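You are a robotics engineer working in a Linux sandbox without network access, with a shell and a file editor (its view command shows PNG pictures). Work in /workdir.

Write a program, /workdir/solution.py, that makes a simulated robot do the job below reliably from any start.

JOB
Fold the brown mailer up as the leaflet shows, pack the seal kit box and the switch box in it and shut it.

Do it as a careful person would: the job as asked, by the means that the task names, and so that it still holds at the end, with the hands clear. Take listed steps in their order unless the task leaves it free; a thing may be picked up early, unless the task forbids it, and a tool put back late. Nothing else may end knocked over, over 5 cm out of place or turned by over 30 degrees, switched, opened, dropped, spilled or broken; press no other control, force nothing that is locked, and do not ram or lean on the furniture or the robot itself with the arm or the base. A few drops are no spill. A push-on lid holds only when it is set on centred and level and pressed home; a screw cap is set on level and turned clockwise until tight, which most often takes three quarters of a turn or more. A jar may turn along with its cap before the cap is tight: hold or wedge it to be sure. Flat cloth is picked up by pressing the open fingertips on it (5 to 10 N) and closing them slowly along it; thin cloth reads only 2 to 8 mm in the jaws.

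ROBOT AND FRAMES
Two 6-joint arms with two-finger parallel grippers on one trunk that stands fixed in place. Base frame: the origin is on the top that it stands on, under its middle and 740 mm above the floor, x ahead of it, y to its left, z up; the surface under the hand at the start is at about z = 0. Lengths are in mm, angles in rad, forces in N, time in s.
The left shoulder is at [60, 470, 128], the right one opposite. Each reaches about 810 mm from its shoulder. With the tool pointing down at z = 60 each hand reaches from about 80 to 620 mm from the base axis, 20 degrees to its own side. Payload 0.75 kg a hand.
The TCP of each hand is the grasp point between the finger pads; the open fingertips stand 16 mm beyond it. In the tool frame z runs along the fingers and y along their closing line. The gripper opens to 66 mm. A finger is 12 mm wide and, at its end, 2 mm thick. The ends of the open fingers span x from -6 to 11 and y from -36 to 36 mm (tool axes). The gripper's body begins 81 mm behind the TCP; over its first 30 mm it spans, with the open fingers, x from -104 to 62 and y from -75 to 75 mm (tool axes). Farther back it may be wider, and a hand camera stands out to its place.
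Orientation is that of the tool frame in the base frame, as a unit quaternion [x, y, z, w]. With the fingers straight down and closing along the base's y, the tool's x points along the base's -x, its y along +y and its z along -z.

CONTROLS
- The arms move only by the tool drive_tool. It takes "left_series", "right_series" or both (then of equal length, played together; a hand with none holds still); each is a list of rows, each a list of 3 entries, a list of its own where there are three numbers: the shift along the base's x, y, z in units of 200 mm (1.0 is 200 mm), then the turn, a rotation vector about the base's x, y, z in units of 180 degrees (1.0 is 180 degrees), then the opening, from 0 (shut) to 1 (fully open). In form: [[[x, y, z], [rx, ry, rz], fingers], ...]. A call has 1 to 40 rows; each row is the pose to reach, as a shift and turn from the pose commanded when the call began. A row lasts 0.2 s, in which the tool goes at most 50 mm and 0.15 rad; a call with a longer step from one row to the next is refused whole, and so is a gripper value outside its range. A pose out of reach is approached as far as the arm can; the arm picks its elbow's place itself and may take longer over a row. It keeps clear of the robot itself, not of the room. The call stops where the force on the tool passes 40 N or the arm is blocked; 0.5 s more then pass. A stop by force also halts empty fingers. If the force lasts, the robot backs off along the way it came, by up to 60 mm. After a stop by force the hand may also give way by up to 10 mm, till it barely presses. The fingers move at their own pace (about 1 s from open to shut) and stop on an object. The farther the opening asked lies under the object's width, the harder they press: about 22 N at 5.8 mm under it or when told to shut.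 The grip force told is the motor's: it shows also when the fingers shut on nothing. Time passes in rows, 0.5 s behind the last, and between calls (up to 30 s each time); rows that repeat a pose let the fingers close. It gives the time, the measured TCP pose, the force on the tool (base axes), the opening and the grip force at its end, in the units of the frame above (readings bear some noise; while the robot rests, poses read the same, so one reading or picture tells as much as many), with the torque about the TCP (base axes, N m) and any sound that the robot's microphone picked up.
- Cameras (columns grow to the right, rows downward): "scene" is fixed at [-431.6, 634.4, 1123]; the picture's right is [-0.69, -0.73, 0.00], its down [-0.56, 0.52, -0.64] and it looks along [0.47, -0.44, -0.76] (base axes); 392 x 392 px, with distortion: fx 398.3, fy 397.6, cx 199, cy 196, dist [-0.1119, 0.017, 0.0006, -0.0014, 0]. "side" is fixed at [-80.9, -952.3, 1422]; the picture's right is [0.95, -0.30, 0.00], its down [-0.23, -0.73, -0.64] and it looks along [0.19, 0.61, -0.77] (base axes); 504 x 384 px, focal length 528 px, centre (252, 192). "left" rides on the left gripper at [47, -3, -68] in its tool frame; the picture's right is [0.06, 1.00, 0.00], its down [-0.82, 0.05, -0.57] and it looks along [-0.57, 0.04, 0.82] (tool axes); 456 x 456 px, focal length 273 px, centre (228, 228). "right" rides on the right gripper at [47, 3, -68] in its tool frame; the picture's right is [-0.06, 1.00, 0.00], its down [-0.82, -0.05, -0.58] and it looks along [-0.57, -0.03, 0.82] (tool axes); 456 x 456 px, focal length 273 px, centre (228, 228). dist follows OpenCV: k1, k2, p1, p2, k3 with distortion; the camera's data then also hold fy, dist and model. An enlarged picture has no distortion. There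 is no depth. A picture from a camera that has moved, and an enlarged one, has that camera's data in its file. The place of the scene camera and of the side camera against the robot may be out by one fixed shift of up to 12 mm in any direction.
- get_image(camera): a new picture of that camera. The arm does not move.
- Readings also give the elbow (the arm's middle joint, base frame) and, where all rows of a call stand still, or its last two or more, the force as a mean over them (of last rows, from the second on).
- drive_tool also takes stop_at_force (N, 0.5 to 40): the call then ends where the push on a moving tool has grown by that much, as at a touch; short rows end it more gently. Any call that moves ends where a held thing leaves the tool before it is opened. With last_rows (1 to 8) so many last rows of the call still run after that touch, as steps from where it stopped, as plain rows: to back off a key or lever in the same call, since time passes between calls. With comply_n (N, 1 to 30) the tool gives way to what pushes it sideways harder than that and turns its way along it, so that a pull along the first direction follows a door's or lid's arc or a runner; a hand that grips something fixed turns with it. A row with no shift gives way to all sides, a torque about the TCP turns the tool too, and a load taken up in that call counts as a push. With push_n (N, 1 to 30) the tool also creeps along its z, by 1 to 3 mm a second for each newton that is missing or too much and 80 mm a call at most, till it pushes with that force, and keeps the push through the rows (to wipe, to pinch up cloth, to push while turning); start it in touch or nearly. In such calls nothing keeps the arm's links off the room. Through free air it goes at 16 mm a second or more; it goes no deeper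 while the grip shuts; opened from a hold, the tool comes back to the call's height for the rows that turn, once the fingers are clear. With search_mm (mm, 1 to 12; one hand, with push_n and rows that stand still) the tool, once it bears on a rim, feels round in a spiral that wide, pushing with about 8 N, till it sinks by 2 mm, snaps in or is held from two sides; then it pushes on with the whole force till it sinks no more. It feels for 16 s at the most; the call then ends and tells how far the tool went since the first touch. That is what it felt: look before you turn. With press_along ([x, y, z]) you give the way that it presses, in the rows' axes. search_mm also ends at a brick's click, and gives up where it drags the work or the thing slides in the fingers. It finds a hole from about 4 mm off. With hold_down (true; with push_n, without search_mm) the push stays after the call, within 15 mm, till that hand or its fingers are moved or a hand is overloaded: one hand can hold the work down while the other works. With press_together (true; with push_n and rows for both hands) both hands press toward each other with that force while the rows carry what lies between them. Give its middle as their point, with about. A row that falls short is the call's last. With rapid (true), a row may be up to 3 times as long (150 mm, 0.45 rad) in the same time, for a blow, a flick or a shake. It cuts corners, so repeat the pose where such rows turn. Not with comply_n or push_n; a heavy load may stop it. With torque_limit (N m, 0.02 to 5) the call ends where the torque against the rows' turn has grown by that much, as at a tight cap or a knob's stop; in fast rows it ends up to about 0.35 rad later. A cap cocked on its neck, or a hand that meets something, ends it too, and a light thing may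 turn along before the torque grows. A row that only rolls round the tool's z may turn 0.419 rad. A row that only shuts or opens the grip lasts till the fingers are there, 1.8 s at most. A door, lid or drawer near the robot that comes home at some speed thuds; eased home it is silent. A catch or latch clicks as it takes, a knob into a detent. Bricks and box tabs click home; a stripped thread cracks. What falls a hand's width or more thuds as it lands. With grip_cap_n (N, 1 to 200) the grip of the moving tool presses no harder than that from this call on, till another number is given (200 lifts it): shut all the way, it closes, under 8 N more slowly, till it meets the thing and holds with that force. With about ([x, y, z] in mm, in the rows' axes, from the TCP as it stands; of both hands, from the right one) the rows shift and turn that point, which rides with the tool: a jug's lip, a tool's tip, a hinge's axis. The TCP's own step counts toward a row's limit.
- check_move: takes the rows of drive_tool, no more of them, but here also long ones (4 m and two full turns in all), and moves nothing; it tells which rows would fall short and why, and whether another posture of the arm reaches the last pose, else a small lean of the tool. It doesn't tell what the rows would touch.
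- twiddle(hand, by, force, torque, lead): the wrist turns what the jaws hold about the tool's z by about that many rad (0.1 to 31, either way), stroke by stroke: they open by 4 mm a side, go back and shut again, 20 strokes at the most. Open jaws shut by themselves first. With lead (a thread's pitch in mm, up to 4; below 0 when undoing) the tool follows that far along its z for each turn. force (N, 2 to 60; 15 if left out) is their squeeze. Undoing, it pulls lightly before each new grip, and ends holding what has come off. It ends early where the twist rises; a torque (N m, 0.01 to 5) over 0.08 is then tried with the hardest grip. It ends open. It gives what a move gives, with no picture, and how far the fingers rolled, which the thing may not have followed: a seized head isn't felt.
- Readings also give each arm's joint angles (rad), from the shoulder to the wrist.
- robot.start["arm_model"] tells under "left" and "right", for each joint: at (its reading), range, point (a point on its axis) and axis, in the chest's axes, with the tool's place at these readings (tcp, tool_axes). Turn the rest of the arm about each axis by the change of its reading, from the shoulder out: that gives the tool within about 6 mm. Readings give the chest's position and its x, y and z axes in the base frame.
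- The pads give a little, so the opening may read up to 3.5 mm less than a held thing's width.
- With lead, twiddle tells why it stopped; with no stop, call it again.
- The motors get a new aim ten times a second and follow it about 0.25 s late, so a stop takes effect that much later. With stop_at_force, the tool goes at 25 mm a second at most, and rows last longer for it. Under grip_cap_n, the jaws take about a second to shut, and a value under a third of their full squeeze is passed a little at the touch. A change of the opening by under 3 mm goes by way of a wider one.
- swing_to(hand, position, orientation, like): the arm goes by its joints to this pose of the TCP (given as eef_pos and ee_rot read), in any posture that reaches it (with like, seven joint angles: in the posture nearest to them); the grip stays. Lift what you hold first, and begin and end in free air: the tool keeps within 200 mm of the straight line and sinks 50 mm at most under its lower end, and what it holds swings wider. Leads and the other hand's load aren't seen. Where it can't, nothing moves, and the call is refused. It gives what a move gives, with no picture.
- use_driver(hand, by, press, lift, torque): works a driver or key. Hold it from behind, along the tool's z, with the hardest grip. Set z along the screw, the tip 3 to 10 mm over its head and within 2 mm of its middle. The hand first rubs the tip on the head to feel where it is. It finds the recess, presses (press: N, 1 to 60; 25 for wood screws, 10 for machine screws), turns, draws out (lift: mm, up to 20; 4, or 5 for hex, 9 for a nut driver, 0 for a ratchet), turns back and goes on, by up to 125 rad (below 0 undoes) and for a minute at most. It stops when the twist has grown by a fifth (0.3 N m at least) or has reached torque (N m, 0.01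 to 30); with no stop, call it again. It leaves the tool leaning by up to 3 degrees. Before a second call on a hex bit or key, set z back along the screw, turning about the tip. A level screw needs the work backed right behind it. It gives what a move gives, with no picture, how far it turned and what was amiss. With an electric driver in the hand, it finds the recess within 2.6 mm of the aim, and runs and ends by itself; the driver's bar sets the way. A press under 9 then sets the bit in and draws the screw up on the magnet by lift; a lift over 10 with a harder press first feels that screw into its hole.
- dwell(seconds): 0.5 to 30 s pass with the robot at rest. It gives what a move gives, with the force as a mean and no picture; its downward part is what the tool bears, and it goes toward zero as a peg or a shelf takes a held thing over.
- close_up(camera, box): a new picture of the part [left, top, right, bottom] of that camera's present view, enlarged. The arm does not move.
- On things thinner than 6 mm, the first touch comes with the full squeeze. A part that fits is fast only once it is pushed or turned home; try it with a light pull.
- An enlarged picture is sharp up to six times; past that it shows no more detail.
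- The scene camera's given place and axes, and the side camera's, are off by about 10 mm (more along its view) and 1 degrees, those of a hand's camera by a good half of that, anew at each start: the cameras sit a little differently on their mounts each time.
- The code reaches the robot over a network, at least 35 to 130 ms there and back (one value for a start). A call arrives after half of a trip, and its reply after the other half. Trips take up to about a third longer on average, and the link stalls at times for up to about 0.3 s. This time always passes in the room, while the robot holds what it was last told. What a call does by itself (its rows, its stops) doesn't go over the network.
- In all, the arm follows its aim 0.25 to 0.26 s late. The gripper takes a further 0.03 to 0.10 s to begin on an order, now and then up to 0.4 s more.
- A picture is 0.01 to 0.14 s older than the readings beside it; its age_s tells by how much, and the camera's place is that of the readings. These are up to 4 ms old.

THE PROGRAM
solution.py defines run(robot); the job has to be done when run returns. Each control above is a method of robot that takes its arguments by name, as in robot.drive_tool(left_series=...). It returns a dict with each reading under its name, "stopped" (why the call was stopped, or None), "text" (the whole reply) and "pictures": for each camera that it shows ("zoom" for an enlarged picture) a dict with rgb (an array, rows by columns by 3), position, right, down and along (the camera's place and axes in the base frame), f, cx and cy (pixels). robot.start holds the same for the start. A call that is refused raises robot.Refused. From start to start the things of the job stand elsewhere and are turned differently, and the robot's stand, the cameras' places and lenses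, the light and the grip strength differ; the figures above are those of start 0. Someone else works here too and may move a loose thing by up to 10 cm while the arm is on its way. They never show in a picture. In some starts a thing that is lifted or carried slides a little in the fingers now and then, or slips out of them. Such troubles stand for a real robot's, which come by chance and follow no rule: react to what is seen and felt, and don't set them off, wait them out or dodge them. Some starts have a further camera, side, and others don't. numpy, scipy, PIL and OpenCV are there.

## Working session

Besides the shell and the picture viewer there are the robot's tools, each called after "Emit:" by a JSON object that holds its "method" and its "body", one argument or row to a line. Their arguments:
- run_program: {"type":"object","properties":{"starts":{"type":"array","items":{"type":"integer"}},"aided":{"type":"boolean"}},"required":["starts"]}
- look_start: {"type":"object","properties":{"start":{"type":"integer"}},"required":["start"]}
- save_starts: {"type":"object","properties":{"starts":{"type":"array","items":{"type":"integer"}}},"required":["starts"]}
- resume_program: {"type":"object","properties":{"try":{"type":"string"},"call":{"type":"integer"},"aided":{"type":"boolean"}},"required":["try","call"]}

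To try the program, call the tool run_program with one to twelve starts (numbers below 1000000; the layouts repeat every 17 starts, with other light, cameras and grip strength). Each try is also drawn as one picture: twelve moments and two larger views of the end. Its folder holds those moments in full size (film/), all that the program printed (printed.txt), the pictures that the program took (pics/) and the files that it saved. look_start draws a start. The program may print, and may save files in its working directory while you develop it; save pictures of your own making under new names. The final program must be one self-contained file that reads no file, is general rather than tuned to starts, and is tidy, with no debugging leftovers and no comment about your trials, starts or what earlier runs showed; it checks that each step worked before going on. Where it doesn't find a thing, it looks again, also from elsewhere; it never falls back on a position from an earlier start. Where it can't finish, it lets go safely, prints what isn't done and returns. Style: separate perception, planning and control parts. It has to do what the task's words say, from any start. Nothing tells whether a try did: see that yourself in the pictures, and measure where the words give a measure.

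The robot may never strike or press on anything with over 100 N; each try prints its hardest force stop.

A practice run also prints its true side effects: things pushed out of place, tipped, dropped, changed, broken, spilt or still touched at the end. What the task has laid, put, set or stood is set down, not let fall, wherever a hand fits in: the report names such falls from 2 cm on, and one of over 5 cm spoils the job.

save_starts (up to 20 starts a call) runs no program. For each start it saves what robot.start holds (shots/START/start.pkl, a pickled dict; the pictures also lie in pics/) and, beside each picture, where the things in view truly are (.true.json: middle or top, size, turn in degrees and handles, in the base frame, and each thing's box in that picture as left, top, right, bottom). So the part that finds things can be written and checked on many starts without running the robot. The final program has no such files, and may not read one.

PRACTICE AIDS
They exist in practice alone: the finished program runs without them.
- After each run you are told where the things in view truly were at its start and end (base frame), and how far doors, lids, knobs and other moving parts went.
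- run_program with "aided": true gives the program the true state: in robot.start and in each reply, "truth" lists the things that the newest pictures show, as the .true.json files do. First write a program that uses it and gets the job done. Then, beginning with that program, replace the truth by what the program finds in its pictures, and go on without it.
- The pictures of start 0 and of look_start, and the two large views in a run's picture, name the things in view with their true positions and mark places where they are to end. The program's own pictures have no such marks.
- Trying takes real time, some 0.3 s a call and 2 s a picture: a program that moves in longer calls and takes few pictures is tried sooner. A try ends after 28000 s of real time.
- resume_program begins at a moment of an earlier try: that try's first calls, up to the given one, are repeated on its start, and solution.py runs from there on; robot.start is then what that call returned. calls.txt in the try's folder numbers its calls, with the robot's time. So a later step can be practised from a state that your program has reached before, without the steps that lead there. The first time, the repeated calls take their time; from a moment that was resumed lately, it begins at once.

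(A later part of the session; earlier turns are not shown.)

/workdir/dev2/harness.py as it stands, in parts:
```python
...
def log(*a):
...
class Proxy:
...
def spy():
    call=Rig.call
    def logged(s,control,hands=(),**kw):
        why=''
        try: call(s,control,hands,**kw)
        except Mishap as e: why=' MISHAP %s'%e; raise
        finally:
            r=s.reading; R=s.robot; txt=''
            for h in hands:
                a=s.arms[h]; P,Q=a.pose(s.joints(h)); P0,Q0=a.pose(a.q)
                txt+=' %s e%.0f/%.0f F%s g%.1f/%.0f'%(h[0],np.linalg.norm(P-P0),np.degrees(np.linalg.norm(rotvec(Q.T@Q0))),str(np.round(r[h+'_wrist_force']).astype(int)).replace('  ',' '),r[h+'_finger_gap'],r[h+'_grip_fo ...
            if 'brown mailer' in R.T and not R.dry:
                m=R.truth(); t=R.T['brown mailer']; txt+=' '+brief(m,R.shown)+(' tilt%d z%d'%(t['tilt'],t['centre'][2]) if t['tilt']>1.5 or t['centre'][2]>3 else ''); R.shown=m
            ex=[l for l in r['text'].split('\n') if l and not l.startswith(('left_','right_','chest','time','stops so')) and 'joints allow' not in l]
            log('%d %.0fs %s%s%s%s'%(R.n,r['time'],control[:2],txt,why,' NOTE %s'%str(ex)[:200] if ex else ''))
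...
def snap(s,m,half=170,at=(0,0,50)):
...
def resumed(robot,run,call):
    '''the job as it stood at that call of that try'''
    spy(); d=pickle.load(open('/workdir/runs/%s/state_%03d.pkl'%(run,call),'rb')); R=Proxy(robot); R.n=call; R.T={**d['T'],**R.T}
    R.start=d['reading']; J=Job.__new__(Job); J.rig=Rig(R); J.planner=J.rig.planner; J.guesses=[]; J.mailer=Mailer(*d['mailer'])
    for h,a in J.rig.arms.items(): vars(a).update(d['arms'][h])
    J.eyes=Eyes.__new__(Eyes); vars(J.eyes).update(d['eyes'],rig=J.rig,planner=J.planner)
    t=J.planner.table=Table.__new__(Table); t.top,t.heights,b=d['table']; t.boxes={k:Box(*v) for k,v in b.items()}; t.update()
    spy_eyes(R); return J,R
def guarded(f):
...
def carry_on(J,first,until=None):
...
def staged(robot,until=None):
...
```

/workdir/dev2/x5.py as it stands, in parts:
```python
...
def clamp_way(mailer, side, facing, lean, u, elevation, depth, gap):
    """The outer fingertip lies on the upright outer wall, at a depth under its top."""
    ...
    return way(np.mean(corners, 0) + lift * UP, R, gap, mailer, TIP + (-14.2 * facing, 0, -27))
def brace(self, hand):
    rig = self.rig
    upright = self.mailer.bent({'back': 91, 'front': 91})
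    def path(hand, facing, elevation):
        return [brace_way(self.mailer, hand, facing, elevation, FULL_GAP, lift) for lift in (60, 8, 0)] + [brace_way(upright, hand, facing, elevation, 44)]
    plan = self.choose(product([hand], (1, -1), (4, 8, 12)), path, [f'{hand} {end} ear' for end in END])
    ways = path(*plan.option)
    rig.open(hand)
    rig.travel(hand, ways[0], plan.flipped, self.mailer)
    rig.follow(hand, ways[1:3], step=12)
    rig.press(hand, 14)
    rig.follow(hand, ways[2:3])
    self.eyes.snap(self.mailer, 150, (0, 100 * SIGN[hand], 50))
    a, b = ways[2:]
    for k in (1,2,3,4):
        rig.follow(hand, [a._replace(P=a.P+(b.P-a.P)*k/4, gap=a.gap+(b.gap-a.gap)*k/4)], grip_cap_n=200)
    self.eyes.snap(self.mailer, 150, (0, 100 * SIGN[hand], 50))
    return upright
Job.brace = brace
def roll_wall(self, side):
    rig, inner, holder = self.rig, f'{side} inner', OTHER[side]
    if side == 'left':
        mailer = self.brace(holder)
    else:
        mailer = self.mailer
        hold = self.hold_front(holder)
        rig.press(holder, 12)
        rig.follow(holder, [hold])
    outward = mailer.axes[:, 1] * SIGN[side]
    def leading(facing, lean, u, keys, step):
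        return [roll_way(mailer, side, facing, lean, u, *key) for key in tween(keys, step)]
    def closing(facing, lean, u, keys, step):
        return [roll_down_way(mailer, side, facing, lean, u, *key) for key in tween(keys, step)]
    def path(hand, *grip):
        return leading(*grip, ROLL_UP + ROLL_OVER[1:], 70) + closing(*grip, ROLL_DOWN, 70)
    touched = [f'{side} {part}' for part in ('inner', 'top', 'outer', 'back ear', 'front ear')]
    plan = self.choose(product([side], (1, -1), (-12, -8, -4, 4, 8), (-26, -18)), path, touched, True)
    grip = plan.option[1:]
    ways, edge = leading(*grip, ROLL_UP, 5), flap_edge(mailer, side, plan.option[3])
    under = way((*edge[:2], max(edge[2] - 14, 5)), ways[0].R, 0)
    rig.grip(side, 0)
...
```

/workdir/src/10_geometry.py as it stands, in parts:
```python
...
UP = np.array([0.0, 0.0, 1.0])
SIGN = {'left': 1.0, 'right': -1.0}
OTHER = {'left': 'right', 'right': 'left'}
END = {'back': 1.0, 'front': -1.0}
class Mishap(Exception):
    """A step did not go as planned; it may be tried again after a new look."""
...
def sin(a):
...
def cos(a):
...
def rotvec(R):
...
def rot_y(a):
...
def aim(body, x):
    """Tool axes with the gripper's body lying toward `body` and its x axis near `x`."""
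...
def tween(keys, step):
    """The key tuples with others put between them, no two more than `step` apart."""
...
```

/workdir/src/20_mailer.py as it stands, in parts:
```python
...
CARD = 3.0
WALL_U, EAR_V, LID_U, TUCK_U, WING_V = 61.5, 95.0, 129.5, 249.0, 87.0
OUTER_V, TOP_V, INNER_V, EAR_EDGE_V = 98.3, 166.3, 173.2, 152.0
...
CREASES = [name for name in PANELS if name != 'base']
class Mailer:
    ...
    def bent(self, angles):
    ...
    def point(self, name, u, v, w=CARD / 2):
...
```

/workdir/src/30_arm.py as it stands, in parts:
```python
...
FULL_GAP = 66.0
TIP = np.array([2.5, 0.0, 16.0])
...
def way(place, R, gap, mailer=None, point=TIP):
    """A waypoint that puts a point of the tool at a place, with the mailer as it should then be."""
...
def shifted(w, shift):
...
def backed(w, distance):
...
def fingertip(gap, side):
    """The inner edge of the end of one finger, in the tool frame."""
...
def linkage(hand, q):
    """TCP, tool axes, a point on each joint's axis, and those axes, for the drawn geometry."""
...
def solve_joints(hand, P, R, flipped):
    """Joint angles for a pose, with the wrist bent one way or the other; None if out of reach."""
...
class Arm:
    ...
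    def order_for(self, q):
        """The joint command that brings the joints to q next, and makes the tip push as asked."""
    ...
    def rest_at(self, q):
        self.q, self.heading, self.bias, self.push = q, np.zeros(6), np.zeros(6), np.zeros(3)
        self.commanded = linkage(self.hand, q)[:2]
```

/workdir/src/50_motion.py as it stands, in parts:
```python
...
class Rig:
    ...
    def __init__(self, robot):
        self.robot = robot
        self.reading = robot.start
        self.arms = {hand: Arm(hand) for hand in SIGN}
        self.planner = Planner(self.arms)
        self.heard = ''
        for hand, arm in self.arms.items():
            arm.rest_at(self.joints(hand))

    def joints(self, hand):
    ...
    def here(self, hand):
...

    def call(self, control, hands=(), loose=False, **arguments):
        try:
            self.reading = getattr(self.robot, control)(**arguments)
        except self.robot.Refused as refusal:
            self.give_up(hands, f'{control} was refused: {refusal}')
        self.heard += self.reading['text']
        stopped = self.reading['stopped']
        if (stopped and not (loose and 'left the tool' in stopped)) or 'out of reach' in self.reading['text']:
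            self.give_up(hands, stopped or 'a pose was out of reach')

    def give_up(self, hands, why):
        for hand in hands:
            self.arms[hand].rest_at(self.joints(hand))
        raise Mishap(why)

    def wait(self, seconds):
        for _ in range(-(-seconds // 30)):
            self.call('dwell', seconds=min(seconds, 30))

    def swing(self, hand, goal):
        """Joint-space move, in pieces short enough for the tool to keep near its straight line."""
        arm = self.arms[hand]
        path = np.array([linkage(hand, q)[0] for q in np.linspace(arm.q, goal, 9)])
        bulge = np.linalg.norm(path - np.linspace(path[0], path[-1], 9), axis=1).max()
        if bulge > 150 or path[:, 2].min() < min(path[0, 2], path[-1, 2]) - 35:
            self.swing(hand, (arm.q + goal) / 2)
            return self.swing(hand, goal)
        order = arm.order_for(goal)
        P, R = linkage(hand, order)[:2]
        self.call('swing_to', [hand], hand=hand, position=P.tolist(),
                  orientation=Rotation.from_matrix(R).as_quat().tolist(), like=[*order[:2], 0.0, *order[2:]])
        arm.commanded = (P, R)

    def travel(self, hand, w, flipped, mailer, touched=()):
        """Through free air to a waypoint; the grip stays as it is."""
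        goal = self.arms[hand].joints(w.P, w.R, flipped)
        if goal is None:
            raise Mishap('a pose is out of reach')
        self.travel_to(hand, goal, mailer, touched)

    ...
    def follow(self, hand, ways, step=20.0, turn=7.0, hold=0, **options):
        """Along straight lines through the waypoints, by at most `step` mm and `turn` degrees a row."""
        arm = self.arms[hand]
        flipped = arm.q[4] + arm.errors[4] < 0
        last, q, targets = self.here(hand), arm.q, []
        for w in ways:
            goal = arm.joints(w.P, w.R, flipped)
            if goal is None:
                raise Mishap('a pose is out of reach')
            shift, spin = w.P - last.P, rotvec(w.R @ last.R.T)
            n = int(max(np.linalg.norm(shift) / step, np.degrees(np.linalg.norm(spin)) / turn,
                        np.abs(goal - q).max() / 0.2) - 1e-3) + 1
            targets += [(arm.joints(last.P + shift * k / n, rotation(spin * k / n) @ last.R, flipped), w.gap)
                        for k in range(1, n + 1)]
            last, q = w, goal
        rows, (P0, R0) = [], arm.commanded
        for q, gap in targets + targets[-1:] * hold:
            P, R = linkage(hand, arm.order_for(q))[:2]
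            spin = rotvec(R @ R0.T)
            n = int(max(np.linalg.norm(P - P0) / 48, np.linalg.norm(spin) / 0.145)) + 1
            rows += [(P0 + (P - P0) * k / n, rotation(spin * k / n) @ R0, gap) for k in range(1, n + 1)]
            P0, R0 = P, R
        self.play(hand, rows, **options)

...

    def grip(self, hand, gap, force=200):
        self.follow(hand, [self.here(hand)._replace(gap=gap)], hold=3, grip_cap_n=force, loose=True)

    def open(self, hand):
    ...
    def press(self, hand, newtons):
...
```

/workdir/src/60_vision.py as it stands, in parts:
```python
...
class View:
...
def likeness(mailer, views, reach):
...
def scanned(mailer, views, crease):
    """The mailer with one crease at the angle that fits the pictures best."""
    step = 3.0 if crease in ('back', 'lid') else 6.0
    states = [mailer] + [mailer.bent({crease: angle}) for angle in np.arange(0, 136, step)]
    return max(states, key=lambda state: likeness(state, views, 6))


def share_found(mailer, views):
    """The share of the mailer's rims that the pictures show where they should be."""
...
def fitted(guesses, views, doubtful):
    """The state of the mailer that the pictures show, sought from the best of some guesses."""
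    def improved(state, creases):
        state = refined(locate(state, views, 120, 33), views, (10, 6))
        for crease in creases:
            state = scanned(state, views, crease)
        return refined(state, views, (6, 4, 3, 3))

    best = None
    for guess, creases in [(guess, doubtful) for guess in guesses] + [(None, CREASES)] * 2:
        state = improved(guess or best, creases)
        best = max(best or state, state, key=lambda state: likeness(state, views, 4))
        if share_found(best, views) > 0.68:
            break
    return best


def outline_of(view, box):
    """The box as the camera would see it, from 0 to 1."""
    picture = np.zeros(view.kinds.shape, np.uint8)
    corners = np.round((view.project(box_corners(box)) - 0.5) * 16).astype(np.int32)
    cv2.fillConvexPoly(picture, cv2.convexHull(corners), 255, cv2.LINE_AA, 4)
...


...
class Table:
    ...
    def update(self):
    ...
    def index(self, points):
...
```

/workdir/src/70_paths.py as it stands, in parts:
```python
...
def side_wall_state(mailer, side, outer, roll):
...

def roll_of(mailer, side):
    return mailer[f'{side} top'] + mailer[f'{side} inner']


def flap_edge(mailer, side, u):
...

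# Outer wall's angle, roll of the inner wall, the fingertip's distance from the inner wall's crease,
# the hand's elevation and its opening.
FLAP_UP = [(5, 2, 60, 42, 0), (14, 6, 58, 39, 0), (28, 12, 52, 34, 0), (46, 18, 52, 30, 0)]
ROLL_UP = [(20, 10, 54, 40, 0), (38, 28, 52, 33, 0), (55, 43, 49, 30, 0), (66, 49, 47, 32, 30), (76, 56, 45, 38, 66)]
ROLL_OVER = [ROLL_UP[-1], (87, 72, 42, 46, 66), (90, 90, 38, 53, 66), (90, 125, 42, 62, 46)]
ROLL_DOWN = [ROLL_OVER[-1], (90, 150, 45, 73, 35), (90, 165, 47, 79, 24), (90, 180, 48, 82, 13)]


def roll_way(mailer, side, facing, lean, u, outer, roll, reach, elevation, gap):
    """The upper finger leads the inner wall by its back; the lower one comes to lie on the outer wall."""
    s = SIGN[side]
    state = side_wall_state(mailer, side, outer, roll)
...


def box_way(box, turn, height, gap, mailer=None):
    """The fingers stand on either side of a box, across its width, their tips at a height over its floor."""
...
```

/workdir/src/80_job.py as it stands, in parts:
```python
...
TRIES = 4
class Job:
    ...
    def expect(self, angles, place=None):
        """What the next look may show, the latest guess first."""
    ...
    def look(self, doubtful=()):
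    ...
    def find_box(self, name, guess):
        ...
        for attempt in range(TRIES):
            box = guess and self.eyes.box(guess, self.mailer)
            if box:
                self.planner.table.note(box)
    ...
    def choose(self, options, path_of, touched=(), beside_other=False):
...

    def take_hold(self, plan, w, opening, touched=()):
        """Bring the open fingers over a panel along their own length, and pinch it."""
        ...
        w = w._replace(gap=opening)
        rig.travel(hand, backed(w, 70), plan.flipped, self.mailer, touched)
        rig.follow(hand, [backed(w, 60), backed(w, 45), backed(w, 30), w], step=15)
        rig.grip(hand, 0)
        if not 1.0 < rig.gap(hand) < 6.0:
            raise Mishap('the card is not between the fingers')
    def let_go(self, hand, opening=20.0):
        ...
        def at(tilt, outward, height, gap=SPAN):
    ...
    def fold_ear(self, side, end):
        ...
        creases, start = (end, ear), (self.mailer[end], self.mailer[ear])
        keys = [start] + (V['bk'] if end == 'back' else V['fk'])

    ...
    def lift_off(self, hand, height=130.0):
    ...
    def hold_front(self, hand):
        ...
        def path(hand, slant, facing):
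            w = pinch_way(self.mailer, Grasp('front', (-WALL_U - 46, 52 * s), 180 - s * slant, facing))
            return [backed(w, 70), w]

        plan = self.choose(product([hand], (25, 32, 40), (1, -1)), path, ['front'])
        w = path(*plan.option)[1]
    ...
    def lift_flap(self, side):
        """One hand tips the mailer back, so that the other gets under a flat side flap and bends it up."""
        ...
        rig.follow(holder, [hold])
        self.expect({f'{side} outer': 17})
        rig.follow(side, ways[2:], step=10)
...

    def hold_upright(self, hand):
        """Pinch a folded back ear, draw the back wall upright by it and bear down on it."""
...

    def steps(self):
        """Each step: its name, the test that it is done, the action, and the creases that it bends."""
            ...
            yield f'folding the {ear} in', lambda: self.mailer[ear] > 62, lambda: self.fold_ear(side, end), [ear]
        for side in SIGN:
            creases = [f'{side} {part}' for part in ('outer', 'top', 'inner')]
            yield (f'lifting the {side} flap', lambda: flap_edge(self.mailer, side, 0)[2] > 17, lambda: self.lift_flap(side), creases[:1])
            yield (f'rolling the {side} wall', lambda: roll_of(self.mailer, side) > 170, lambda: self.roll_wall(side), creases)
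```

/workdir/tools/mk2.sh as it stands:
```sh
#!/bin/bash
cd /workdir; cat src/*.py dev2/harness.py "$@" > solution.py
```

View /workdir/view/a.png

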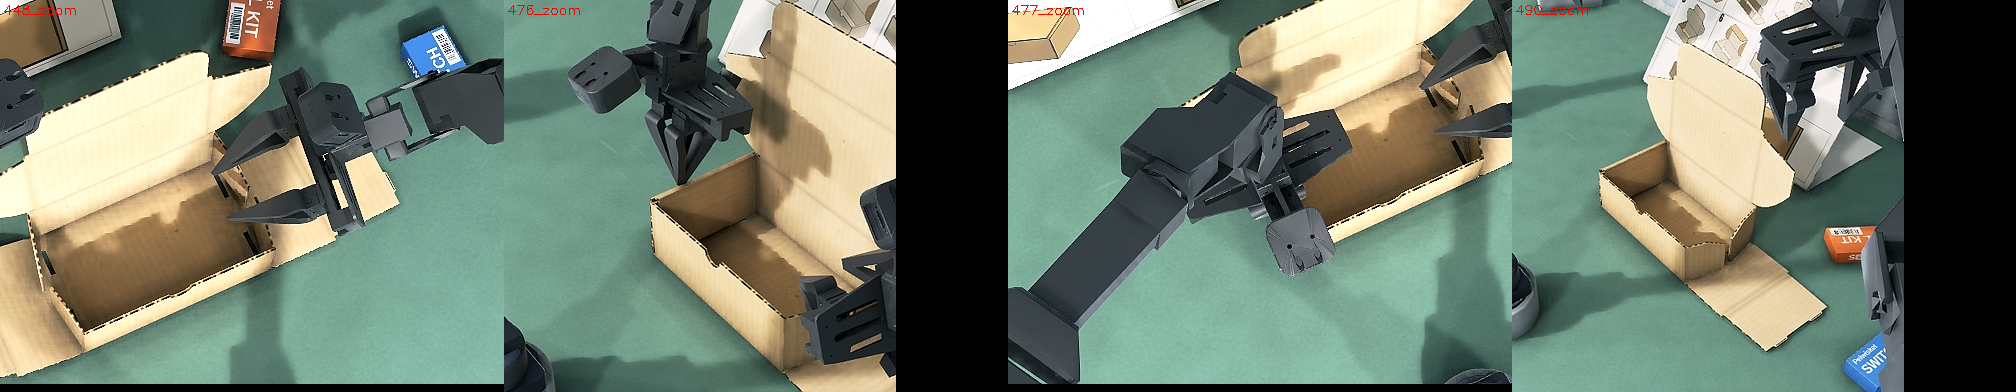

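```bash
cd /workdir && python - <<'E'
import re
# ---- motion
s=open('src/50_motion.py').read()
a=s.index("    def call("); b=s.index("    def wait(")
s=s[:a]+'''    def call(self, control, hands=(), loose=False, **arguments):
        """One call to the robot. With `loose`, card that slips from the fingers is no mishap."""
        try:
            self.reading = getattr(self.robot, control)(**arguments)
        except self.robot.Refused as refusal:
            self.give_up(hands, f'{control} was refused: {refusal}')
        self.heard += self.reading['text']
        stopped = self.reading['stopped']
        if stopped:
            self.adrift = set(SIGN)
        if (stopped and not (loose and 'left the tool' in stopped)) or 'out of reach' in self.reading['text']:
            self.give_up(hands, stopped or 'a pose was out of reach')

    def give_up(self, hands, why):
        for hand in hands:
            self.arms[hand].rest_at(self.joints(hand))
            self.adrift.add(hand)
        raise Mishap(why)

    def order(self, hand, joints):
        """Command a posture outright. This also gives an arm a known command again after a stop."""
        P, R = linkage(hand, joints)[:2]
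        self.call('swing_to', [hand], hand=hand, position=P.tolist(),
                  orientation=Rotation.from_matrix(R).as_quat().tolist(), like=[*joints[:2], 0.0, *joints[2:]])
        self.arms[hand].commanded = joints
        self.adrift.discard(hand)

'''+s[b:]
a=s.index("        order = arm.order_for(goal)"); b=s.index("    def travel(")
s=s[:a]+"        self.order(hand, arm.order_for(goal))\n\n"+s[b:]
a=s.index("        rows, (P0, R0) = [], arm.commanded"); b=s.index("    def grip(")
s=s[:a]+'''        rows, q0 = [], arm.commanded
        for q, gap in targets + targets[-1:] * hold:
            q = arm.order_for(q)
            (P0, R0), (P, R) = linkage(hand, q0)[:2], linkage(hand, q)[:2]
            n = int(max(np.linalg.norm(P - P0) / 46, np.linalg.norm(rotvec(R @ R0.T)) / 0.14)) + 1
            rows += [(q0 + (q - q0) * k / n, gap) for k in range(1, n + 1)]
            q0 = q
        self.play(hand, rows, **options)

    def play(self, hand, rows, **options):
        """Send postures and openings to an arm; after a harmless stop, go on from the row that it ended in."""
        arm = self.arms[hand]
        while rows:
            for stopped in sorted(self.adrift, key=hand.__eq__):
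                self.order(stopped, self.arms[stopped].commanded)
            (P0, R0), series = linkage(hand, arm.commanded)[:2], []
            for q, arm.gap in rows[:20]:
                P, R = linkage(hand, q)[:2]
                series.append([((P - P0) / 200).tolist(), (rotvec(R @ R0.T) / np.pi).tolist(), arm.gap / FULL_GAP])
            self.call('drive_tool', [hand], **{f'{hand}_series': series}, **options)
            row = re.search(r'row (\\d+)', self.reading['stopped'] or '')
            played = int(row.group(1)) if row else len(series)
            arm.commanded, rows = rows[played - 1][0], rows[played - (played > 1 and bool(row)):]

'''+s[b:]
s=s.replace("        self.heard = ''\n","        self.heard = ''\n        self.adrift = set(SIGN)\n")
open('src/50_motion.py','w').write(s)
s=open('src/30_arm.py').read()
s=s.replace("        self.commanded = linkage(self.hand, q)[:2]","        self.commanded = self.order_for(q)")
open('src/30_arm.py','w').write(s)
s=open('dev2/harness.py').read()
s=s.replace("    for h,a in J.rig.arms.items(): vars(a).update(d['arms'][h])\n","""    for h,a in J.rig.arms.items():
        vars(a).update(d['arms'][h])
        if isinstance(a.commanded,tuple): a.commanded=solve_joints(h,*a.commanded,a.q[4]<0)
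""")
s=s.replace("def logged(s,control,hands=(),**kw):","def logged(s,control,hands=(),**kw):")
open('dev2/harness.py','w').write(s)
# ---- vision
s=open('src/60_vision.py').read()
s=s.replace('''    return max(states, key=lambda state: likeness(state, views, 6))
''','''    return max(states, key=lambda state: likeness(state, views, 6) + 3 * (state is mailer))
''')
a=s.index("    best = None\n    for guess, creases"); b=s.index("def outline_of")
s=s[:a]+'''    def fit(state):
        return likeness(state, views, 4)

    best = max((improved(guess, doubtful) for guess in guesses), key=fit)
    for _ in range(2):
        if share_found(best, views) < 0.68:
            best = max(best, improved(best, CREASES), key=fit)
    return best


'''+s[b:]
open('src/60_vision.py','w').write(s)
# ---- paths
s=open('src/70_paths.py').read()
a=s.index("# Outer wall's angle"); b=s.index("def roll_way")
s=s[:a]+'''# Outer wall's angle, roll of the inner wall, the fingertip's distance from the inner wall's crease,
# the hand's elevation and its opening.
FLAP_UP = [(5, 2, 60, 42, 0), (14, 6, 58, 39, 0), (30, 14, 56, 34, 0), (56, 30, 56, 30, 0)]
ROLL_UP = [(22, 10, 56, 38, 0), (32, 14, 56, 34, 0), (46, 22, 56, 30, 0), (62, 36, 56, 31, 0)]
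ROLL_OVER = [ROLL_UP[-1], (74, 55, 56, 37, 30), (80, 72, 52, 45, 66), (86, 90, 43, 53, 66)]
# Roll of the inner wall, the hand's elevation, and the outer fingertip's depth under the wall's top.
ROLL_DOWN = [(90, 53, 38), (108, 59, 41), (125, 67, 43), (145, 78, 45), (162, 88, 45)]
WALL_TOP = 69.5


'''+s[b:]
s=s.replace("def box_way(",'''def clamp_way(mailer, side, facing, lean, u, elevation, depth, gap, inward=0.0):
    """The outer fingertip lies on the upright outer wall, at a depth under its top."""
    s = SIGN[side]
    R = aim((0, s * cos(elevation), sin(elevation)), (facing, 0, 0)) @ rot_y(np.radians(lean))
    place = mailer.at(u, s * (OUTER_V + CARD / 2 - inward), WALL_TOP - depth)
    return way(place, mailer.axes @ R, gap, mailer, fingertip(gap, -s * facing))


def roll_down_way(mailer, side, facing, lean, u, roll, elevation, depth):
    """The two fingers close the inner wall against the outer one, which is kept firmly on its stop."""
    gap = (CARD / 2 + depth * sin(roll) - (INNER_V - TOP_V + CARD / 2) * cos(roll)) / sin(roll - elevation)
    state = side_wall_state(mailer, side, 90, roll)
    return clamp_way(state, side, facing, lean, u, elevation, depth, min(gap, FULL_GAP), 2.5)


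def brace_way(mailer, side, slope, gap, lift=0.0):
    """The flanks of the open fingers lie on the top corners of both ears of one side, clear of the wing."""
    s, swing, flare = SIGN[side], 8, 17
    corners = [mailer.point(f'{side} {end} ear', 126.5 * e, 128 * s) for end, e in END.items()]
    flank = np.array([0, -s * sin(slope), cos(slope)])
    along = np.array([-sin(swing), s * cos(slope) * cos(swing), sin(slope) * cos(swing)])
    R = mailer.axes @ aim(along * cos(flare) + flank * sin(flare), -flank)
    return way(np.mean(corners, 0) + lift * UP, R, gap, mailer, TIP + (14.2, 0, -27))


def box_way(''')
open('src/70_paths.py','w').write(s)
# ---- job
s=open('src/80_job.py').read()
s=s.replace("(-WALL_U - 46, 52 * s)","(-WALL_U - 46, 35 * s)").replace("(25, 32, 40), (1, -1)), path, ['front'])","(15, 25, 35), (1, -1)), path, ['front'])")
s=s.replace("self.expect({f'{side} outer': 17})","self.expect({f'{side} outer': 26})")
s=s.replace("(V['bk'] if end == 'back' else V['fk'])","([(78, 35), (80, 130)] if end == 'back' else [(88, 70), (88, 143)])")
a=s.index("    def hold_upright("); b=s.index("    def steps(")
s=s[:a]+'''    def brace(self, hand):
        """Bear down on both ears of one side and draw them together: that sets both end walls upright."""
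        rig, ears = self.rig, [f'{hand} {end} ear' for end in END]
        upright = self.mailer.bent({'back': 91, 'front': 91, **dict.fromkeys(ears, 87)})

        def path(hand, slope):
            lowering = [brace_way(self.mailer, hand, slope, FULL_GAP, lift) for lift in (60, 8, 0)]
            return lowering + [brace_way(upright, hand, slope, 44)]

        plan = self.choose(product([hand], (4, 7, 10)), path, ears)
        *lowering, first, last = path(*plan.option)
        rig.open(hand)
        rig.travel(hand, lowering[0], plan.flipped, self.mailer)
        rig.follow(hand, lowering + [first], step=12)
        rig.press(hand, 14)
        rig.follow(hand, [first])
        for share in (0.25, 0.5, 0.75, 1):
            rig.follow(hand, [shifted(first, share * (last.P - first.P))._replace(gap=first.gap + share * (last.gap - first.gap))],
                       grip_cap_n=200, loose=True)
        return upright

    def hold_side(self, hand):
        """Pinch the finished side wall from above and bear down on it."""
        def path(hand, facing, lean):
            w = clamp_way(self.mailer, hand, facing, lean, -26, 84, 26, 10)
            return [backed(w, 70), w]

        plan = self.choose(product([hand], (1, -1), (-12, -8, 8, 12)), path, [f'{hand} {part}' for part in SIDE_PARTS])
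        w = path(*plan.option)[1]
        self.take_hold(plan, w, 30, 10)
        self.rig.press(hand, 14)
        self.rig.follow(hand, [w._replace(gap=0)])

    def roll_wall(self, side):
        """Raise a side wall over the ears, roll its inner half down, and press the tabs into their slots."""
        rig, holder = self.rig, OTHER[side]
        if is_rolled(self.mailer, holder):
            self.hold_side(holder)
            mailer = self.mailer
        else:
            mailer = self.brace(holder)
        outward = mailer.axes[:, 1] * SIGN[side]

        def leading(grip, keys, step):
            return [roll_way(mailer, side, *grip, *key) for key in tween(keys, step)]

        def closing(grip, step):
            return [roll_down_way(mailer, side, *grip, *key) for key in tween(ROLL_DOWN, step)]

        def path(hand, *grip):
            return leading(grip, ROLL_UP + ROLL_OVER[1:], 70) + closing(grip, 70)

        plan = self.choose(product([side], (1, -1), (-12, -8, -4, 4, 8), (-26, -18)), path,
                           [f'{side} {part}' for part in SIDE_PARTS], True)
        grip = plan.option[1:]
        edge = flap_edge(mailer, side, grip[2])
        ways = [w for w in leading(grip, ROLL_UP, 5) if flap_edge(w.mailer, side, 0)[2] > edge[2] - 8]
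        ways = ways or leading(grip, ROLL_UP[-1:], 5)
        under = way((*edge[:2], max(edge[2] - 14, 5)), ways[0].R, 0)
        rig.grip(side, 0)
        rig.travel(side, shifted(under, 30 * outward + 50 * UP), plan.flipped, mailer)
        rig.follow(side, [shifted(under, 18 * outward + 3 * UP), shifted(under, 6 * outward), shifted(under, -7 * outward)], step=8)
        self.expect({f'{side} outer': 50, f'{side} top': 50, f'{side} inner': 40})
        rig.follow(side, ways + leading(grip, ROLL_OVER, 5), step=10, loose=True)
        rig.follow(side, closing(grip, 5), loose=True)
        self.expect({'back': 89, 'front': 89, **{f'{side} {part}': 90 for part in SIDE_PARTS}})
        self.seat_tabs(side, lambda elevation, gap: clamp_way(mailer, side, *grip, elevation, 45, gap), outward)
        rig.press(holder, 0)
        if is_rolled(self.mailer, holder):
            self.let_go(holder, 30)
        else:
            self.lift_off(holder, 60)

    def seat_tabs(self, side, clamp, outward):
        """Rock the squeezing fingers so that the tabs ride over the floor to their slots; then press them in."""
        rig = self.rig
        rig.grip(side, 0)
        for _ in range(TRIES):
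            for elevation in (85, 82, 88):
                rig.follow(side, [clamp(elevation, rig.gap(side))._replace(gap=0)], hold=1, loose=True)
            if rig.gap(side) < 9.8:
                break
        else:
            raise Mishap('the inner wall does not close')
        rig.follow(side, [clamp(93, rig.gap(side))._replace(gap=0)], hold=1, loose=True)
        rig.follow(side, [clamp(88, rig.gap(side))._replace(gap=24)], hold=1, loose=True)
        w = rig.here(side)
        top = way((*(w.P - 2.0 * outward)[:2], WALL_TOP + CARD / 2), w.R, 0)
        rig.follow(side, [shifted(top, 12 * UP)._replace(gap=24)])
        rig.grip(side, 0)
        rig.follow(side, [shifted(top, 3 * UP)])
        for newtons in (8, 16, 25):
            rig.press(side, newtons)
            rig.follow(side, [top], hold=1)
        self.eyes.snap(self.mailer, 150, (0, 100 * SIGN[side], 50))
        self.lift_off(side, 40)

'''+s[b:]
a=s.index("        for side in SIGN:\n            creases")
s=s[:a]+'''        for side in SIGN:
            yield (f'lifting the {side} flap', lambda: flap_edge(self.mailer, side, 0)[2] > 30 or is_rolled(self.mailer, side),
                   lambda: self.lift_flap(side), [f'{side} outer'])
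        for side in SIGN:
            yield (f'rolling the {side} wall', lambda: is_rolled(self.mailer, side), lambda: self.roll_wall(side),
                   [f'{side} outer', f'{side} inner'])
'''
s=s.replace("def take_hold(self, plan, w, opening, touched=()):","def take_hold(self, plan, w, opening, thickness=CARD):").replace("self.mailer, touched)\n        rig.follow(hand, [backed(w, 60)","self.mailer)\n        rig.follow(hand, [backed(w, 60)").replace("if not 1.0 < rig.gap(hand) < 6.0:","if not -2.0 - thickness / 8 < rig.gap(hand) - thickness - 0.4 < 3.0:")
s=s.replace("if not -2.0 - thickness / 8 < rig.gap(hand) - thickness - 0.4 < 3.0:","if not thickness / 3 < rig.gap(hand) < thickness + 3:")
open('src/80_job.py','w').write(s)
s=open('src/70_paths.py').read()
s=s.replace('''def roll_of(mailer, side):
    return mailer[f'{side} top'] + mailer[f'{side} inner']
''','''SIDE_PARTS = ('inner', 'top', 'outer', 'back ear', 'front ear')


def is_rolled(mailer, side):
    return mailer[f'{side} outer'] > 82 and mailer[f'{side} top'] + mailer[f'{side} inner'] > 168
''')
open('src/70_paths.py','w').write(s)
E
cat > dev2/x4.py <<'E'
def run(robot):
    global TRIES; TRIES=2
    J,R=resumed(robot,'035_start4',352)
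    def f():
        J.look(); carry_on(J,'lifting the left flap','rolling the right')
        log('heard', [l for l in J.rig.heard.split('\n') if 'click' in l or 'sound' in l or 'heard' in l])
    guarded(f)
E
cat > dev2/x3.py <<'E'
def run(robot):
    staged(robot)
E
tools/mk2.sh dev2/x3.py; python tools/dry2.py 4 | tail -22; tools/mk2.sh dev2/x4.py
```

```text
  plan ('right', Grasp(panel='right front ear', point=(-111.5, -125.0), slant=(-165.00000000000003), facing=1.0))  3 {'front': 6, 'joints': 8} 0.8s
  plan ('left', 90.0)  21 {} 0.0s
#### lifting the left flap at call 209
  plan ('left', -1)  8 {'shoulder': 8} 0.1s
  plan ('right', 15, 1)  25 {} 0.0s
#### lifting the right flap at call 229
  plan ('right', 1)  3 {'shoulder': 6, 'things': 6} 0.1s
  plan ('left', 15, -1)  24 {} 0.0s
#### rolling the left wall at call 249
  plan ('right', 10) flip -1 {'right wing': 2, 'right inner': 6, 'right top': 7, 'right outer': 10} 0.0s
  plan ('left', 1, -8, -26) flip -3 {'left wing': 2, 'lid': 3, 'joints': 3} 0.7s
#### rolling the right wall at call 284
  plan ('left', 1, 8)  14 {'front': 14} 0.1s
rolling the right wall: the card is not between the fingers
  plan ('left', 1, 8)  14 {'front': 14} 0.0s
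rolling the right wall: the card is not between the fingers
  plan ('left', 1, 8)  14 {'front': 14} 0.1s
rolling the right wall: the card is not between the fingers
  plan ('left', 1, 8)  14 {'front': 14} 0.1s
rolling the right wall: the card is not between the fingers
FAILED rolling the right wall
time 678
```

```bash
cd /workdir && ls && wc -l src/*.py dev2/*.py && cat dev2/x4.py && cat dev2/harness.py
```

```text
cal.pkl
dev
dev2
fits.pkl
pics
runs
shots
solution.py
src
start0
tools
view
  103 src/10_geometry.py
   87 src/20_mailer.py
  133 src/30_arm.py
  153 src/40_planner.py
  149 src/50_motion.py
  366 src/60_vision.py
  185 src/65_eyes.py
  103 src/70_paths.py
  409 src/80_job.py
    8 dev2/dbg.py
  154 dev2/harness.py
   30 dev2/trueeyes.py
    5 dev2/x1.py
    6 dev2/x2.py
    2 dev2/x3.py
    7 dev2/x4.py
   93 dev2/x5.py
   13 dev2/x6.py
 2006 total
def run(robot):
    global TRIES; TRIES=2
    J,R=resumed(robot,'035_start4',352)
    def f():
        J.look(); carry_on(J,'lifting the left flap','rolling the right')
        log('heard', [l for l in J.rig.heard.split('\n') if 'click' in l or 'sound' in l or 'heard' in l])
    guarded(f)

# ---- practice harness
import pickle,os,time
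np.set_printoptions(precision=1,suppress=True,linewidth=200)
TRUTH_NAME={'back':'back wall','front':'front wall','lid':'lid','tuck':'tuck flap'}
for _n in SIGN: TRUTH_NAME.update({_n+' wing':_n+' lid wing',_n+' back ear':_n+' back ear',_n+' front ear':_n+' front ear',_n+' outer':_n+' outer wall',_n+' top':_n+' wall top',_n+' inner':_n+' inner wall'})
SHORT={n:''.join(w[0] for w in n.split()) if ' ' in n else n[:2] for n in CREASES}
def log(*a):
    with open('log.txt','a') as f: f.write(' '.join(map(str,a))+'\n')
def things(r):
    t=r.get('truth') or []
    if isinstance(t,dict): t=t['things']
    return {x['name'].replace('brown mailer ',''):x for x in t}
def brief(m,ref=None): return 'M(%.0f,%.0f,%.0f) '%(m.x,m.y,m.yaw)+' '.join('%s=%.0f'%(SHORT[n],m[n]) for n in CREASES if (abs(m[n])>2 if ref is None else abs(m[n]-ref[n])>1.5))
class Proxy:
    """counts calls, keeps the newest truth"""
    def __init__(s,robot): s.robot=robot; s.n=0; s.start=robot.start; s.Refused=robot.Refused; s.T={}; s.note(robot.start); s.dry=bool(robot.start.get('dry')); s.shown=None
    def note(s,r):
        T=things(r); s.T.update(T); s.fresh=set(T)
    def __getattr__(s,k):
        f=getattr(s.robot,k)
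        def call(**kw):
            s.n+=1
            r=f(**kw); s.note(r); return r
        return call
    def truth(s):
        T=s.T; t=T['brown mailer']; A={n:T[k]['now'] for n,k in TRUTH_NAME.items() if k in T}; yaw=t['yaw']+90
        m=Mailer(*t['centre'][:2],yaw,A); a=[];b=[]
        for n,(u,v) in CENTRE.items():
            k=TRUTH_NAME.get(n,'brown mailer')
            if k in s.fresh and t['tilt']<1.5: a.append(Mailer(0,0,0,A).point(n,u,v)[:2]); b.append(T[k]['centre'][:2])
        if len(a)>5:
            a=np.array(a); b=np.array(b,float); a0=a-a.mean(0); b0=b-b.mean(0); th=np.arctan2((a0[:,0]*b0[:,1]-a0[:,1]*b0[:,0]).sum(),(a0*b0).sum())
            c=b.mean(0)-rot_z(th)[:2,:2]@a.mean(0)
            if abs(wrapped(np.degrees(th)-yaw))<1: m=m.placed(*c,np.degrees(th))
        return m
CENTRE={'base':(0,0),'back':(95.5,0),'lid':(189.6,0),'tuck':(279.7,0),'front':(-95,0)}
for _n,_s in SIGN.items(): CENTRE.update({_n+' outer':(0,132.4*_s),_n+' top':(0,169.9*_s),_n+' inner':(0,206.5*_s),_n+' wing':(189.6,112.5*_s),_n+' back ear':(94.2,122.6*_s),_n+' front ear':(-94.2,122.6*_s)})
def spy():
    call=Rig.call
    def logged(s,control,hands=(),**kw):
        why=''
        try: call(s,control,hands,**kw)
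        except Mishap as e: why=' MISHAP %s'%e; raise
        finally:
            r=s.reading; R=s.robot; txt=''
            for h in hands:
                a=s.arms[h]; P,Q=a.pose(s.joints(h)); P0,Q0=a.pose(a.q)
                txt+=' %s e%.0f/%.0f F%s g%.1f/%.0f'%(h[0],np.linalg.norm(P-P0),np.degrees(np.linalg.norm(rotvec(Q.T@Q0))),str(np.round(r[h+'_wrist_force']).astype(int)).replace('  ',' '),r[h+'_finger_gap'],r[h+'_grip_force'])
            if 'brown mailer' in R.T and not R.dry:
                m=R.truth(); t=R.T['brown mailer']; txt+=' '+brief(m,R.shown)+(' tilt%d z%d'%(t['tilt'],t['centre'][2]) if t['tilt']>1.5 or t['centre'][2]>3 else ''); R.shown=m
            ex=[l for l in r['text'].split('\n') if l and not l.startswith(('left_','right_','chest','time','stops so')) and 'joints allow' not in l]
            log('%d %.0fs %s%s%s%s'%(R.n,r['time'],control[:2],txt,why,' NOTE %s'%str(ex)[:200] if ex else ''))
    Rig.call=logged
    choose=Planner.choose
    def chosen(s,options,path_of,touched=(),beside_other=False):
        t=time.process_time(); p=choose(s,options,path_of,touched,beside_other); W=s.margins(p.hand,path_of(*p.option),p.flipped,touched,s.other_arm(p.hand) if beside_other else None)
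        log('  plan',str(p.option).replace('np.float64','')[:130],'flip' if p.flipped else '','%.0f'%p.margin,{k:int(v) for k,v in sorted(W.items(),key=lambda t:t[1]) if v<15},'%.1fs'%(time.process_time()-t)); return p
    Planner.choose=chosen
def which():
    return int(os.environ['DRY']) if 'DRY' in os.environ else int(os.getcwd().split('start')[-1])
def diff(m,t,tol=3.5): return 'd(%.1f,%.1f,%.1f) '%(m.x-t.x,m.y-t.y,wrapped(m.yaw-t.yaw))+' '.join('%s=%.0f/%.0f'%(SHORT[n],m[n],t[n]) for n in CREASES if abs(m[n]-t[n])>tol)
print=log
_vinit=View.__init__
def _keep(s,picture,position,axes):
    _vinit(s,picture,position,axes); s.picture=picture
View.__init__=_keep
def pack_views(views): return [dict(png=cv2.imencode('.png',v.picture['rgb'])[1],f=v.f,c=v.centre,position=v.position,axes=v.axes) for v in views]
def state(m): return (m.x,m.y,m.yaw,m.angles)
def snap(s,m,half=170,at=(0,0,50)):
    if not s.rig.robot.dry:
        for c in s.fixed: s.fixed_view(c,m.at(*at)+cuboid((-half*.6,half*.6),(-half*.6,half*.6),(-40,40)))
Eyes.snap=snap
def spy_eyes(R):
    global fitted
    fit=fitted
    def fitted(guesses,views,doubtful):
        t=time.process_time(); m=fit(guesses,views,doubtful); T=R.truth() if R.T else m
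        log('  look',brief(m),'|',diff(m,T),'share %.2f %.1fs'%(share_found(m,views),time.process_time()-t))
        pickle.dump(dict(views=pack_views(views),guesses=[state(g) for g in guesses],doubtful=list(doubtful),truth=state(T),fit=state(m)),open('look_%03d.pkl'%R.n,'wb')); return m
    cal=Eyes.calibrate
    def calibrate(s,attempt):
        t=time.process_time(); m,views=cal(s,attempt); T=R.truth() if R.T else m
        log('  calibrated',brief(m),'|',diff(m,T),list(s.fixed),'%.0fs'%(time.process_time()-t),[np.degrees(a.errors[:6]).round(1) for a in s.rig.arms.values()])
        pickle.dump(dict(views=pack_views(views),blank=state(m),truth=state(T),T=R.T,errors={h:a.errors for h,a in s.rig.arms.items()}),open('calib.pkl','wb')); return m,views
    Eyes.calibrate=calibrate
    global fit_box
    fb=fit_box
    def fit_box(guess,view):
        b=fb(guess,view); t=R.T.get(guess.name)
        log('  box',guess.name,b and '(%.0f,%.0f,%.0f)'%b[1:4],t and b and 'd(%.1f,%.1f,%.1f)'%(b.x-t['centre'][0],b.y-t['centre'][1],wrapped(b.yaw-t['yaw'],180)) or t and t['centre'])
        pickle.dump(dict(views=pack_views([view]),guess=tuple(guess),truth=t),open('box_%03d.pkl'%R.n,'wb')); return b
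    ens=Job.ensure
    def ensure(s,what,done,action,creases):
        def act(): log('#### %s at call %d'%(what,R.n)); keep(s,R); action()
        ens(s,what,done,act,creases)
    Job.ensure=ensure
def dry_eyes(R):
    Eyes.hand_view=lambda s,h:None; Eyes.fixed_view=lambda s,n,p=None:None
    global fitted,share_found,fit_box,spot_box
    fitted=lambda g,v,d:g[0]; share_found=lambda m,v:1; fit_box=lambda g,v:g
    def spot_box(name,views,cells,floor):
        t=R.T[name]; return TB[0].boxes.get(name) or Box(name,*t['centre'][:2],t['yaw'],0.)
    TB=[]
    def calibrate(s,attempt):
        m=R.truth(); s.survey(0); t=Table.__new__(Table); t.top=(t.CELLS[...,0]>-45).astype(np.uint8); t.heights=np.zeros(t.top.shape); t.boxes={}; L=R.T.get('mailer leaflet')
        if L:
            d=(t.CELLS-L['centre'])@yawed(L['yaw']); t.heights=np.where((abs(d[...,0])<210)&(abs(d[...,1])<97),np.minimum(265,(d[...,1]+100)*2.6),0)
        t.update(); s.planner.table=t; TB.append(t)
        for h in SIGN:
            for q in s.calibration_postures(h,m,14): s.rig.travel_to(h,q,None)
            s.rig.rise(h,.1)
        return m,[]
    Eyes.calibrate=calibrate
def keep(J,R):
    if R.dry: return
    t=J.planner.table
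    pickle.dump(dict(arms={h:dict(vars(a)) for h,a in J.rig.arms.items()},eyes={k:v for k,v in vars(J.eyes).items() if k in('whole','fixed','mounts')},mailer=state(J.mailer),table=(t.top,t.heights,{k:tuple(b) for k,b in t.boxes.items()}),reading={k:v for k,v in J.rig.reading.items() if k!='pictures'},T=R.T),open('state_%03d.pkl'%R.n,'wb'))
def resumed(robot,run,call):
    '''the job as it stood at that call of that try'''
    spy(); d=pickle.load(open('/workdir/runs/%s/state_%03d.pkl'%(run,call),'rb')); R=Proxy(robot); R.n=call; R.T={**d['T'],**R.T}
    R.start=d['reading']; J=Job.__new__(Job); J.rig=Rig(R); J.planner=J.rig.planner; J.guesses=[]; J.mailer=Mailer(*d['mailer'])
    for h,a in J.rig.arms.items():
        vars(a).update(d['arms'][h])
        if isinstance(a.commanded,tuple): a.commanded=solve_joints(h,*a.commanded,a.q[4]<0)
    J.eyes=Eyes.__new__(Eyes); vars(J.eyes).update(d['eyes'],rig=J.rig,planner=J.planner)
    t=J.planner.table=Table.__new__(Table); t.top,t.heights,b=d['table']; t.boxes={k:Box(*v) for k,v in b.items()}; t.update()
    spy_eyes(R); return J,R
def guarded(f):
    try: f(); log('DONE')
    except (Mishap,Unfinished) as e: log('FAILED',e)
    except Exception:
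        import traceback; log('CRASH',traceback.format_exc())
def carry_on(J,first,until=None):
    on=False
    for step in J.steps():
        on=on or first in step[0]
        if on: J.ensure(*step)
        if on and until and until in step[0]: break
def staged(robot,until=None):
    spy(); R=Proxy(robot); J=Job(R)
    if R.dry: robot.job=J; dry_eyes(R)
    spy_eyes(R) if not R.dry else None
    try:
        J.get_ready()
        for name in BOX_SIZES: log('#### clear',name,'at call',R.n); J.clear_away(name)
        for step in J.steps():
            if R.dry: log('####',step[0],'at call',R.n)
            J.ensure(*step)
            if until and until in step[0]: break
        log('DONE')
    except (Mishap,Unfinished) as e: log('FAILED',e)
    except Exception:
        import traceback; log('CRASH',traceback.format_exc())
```

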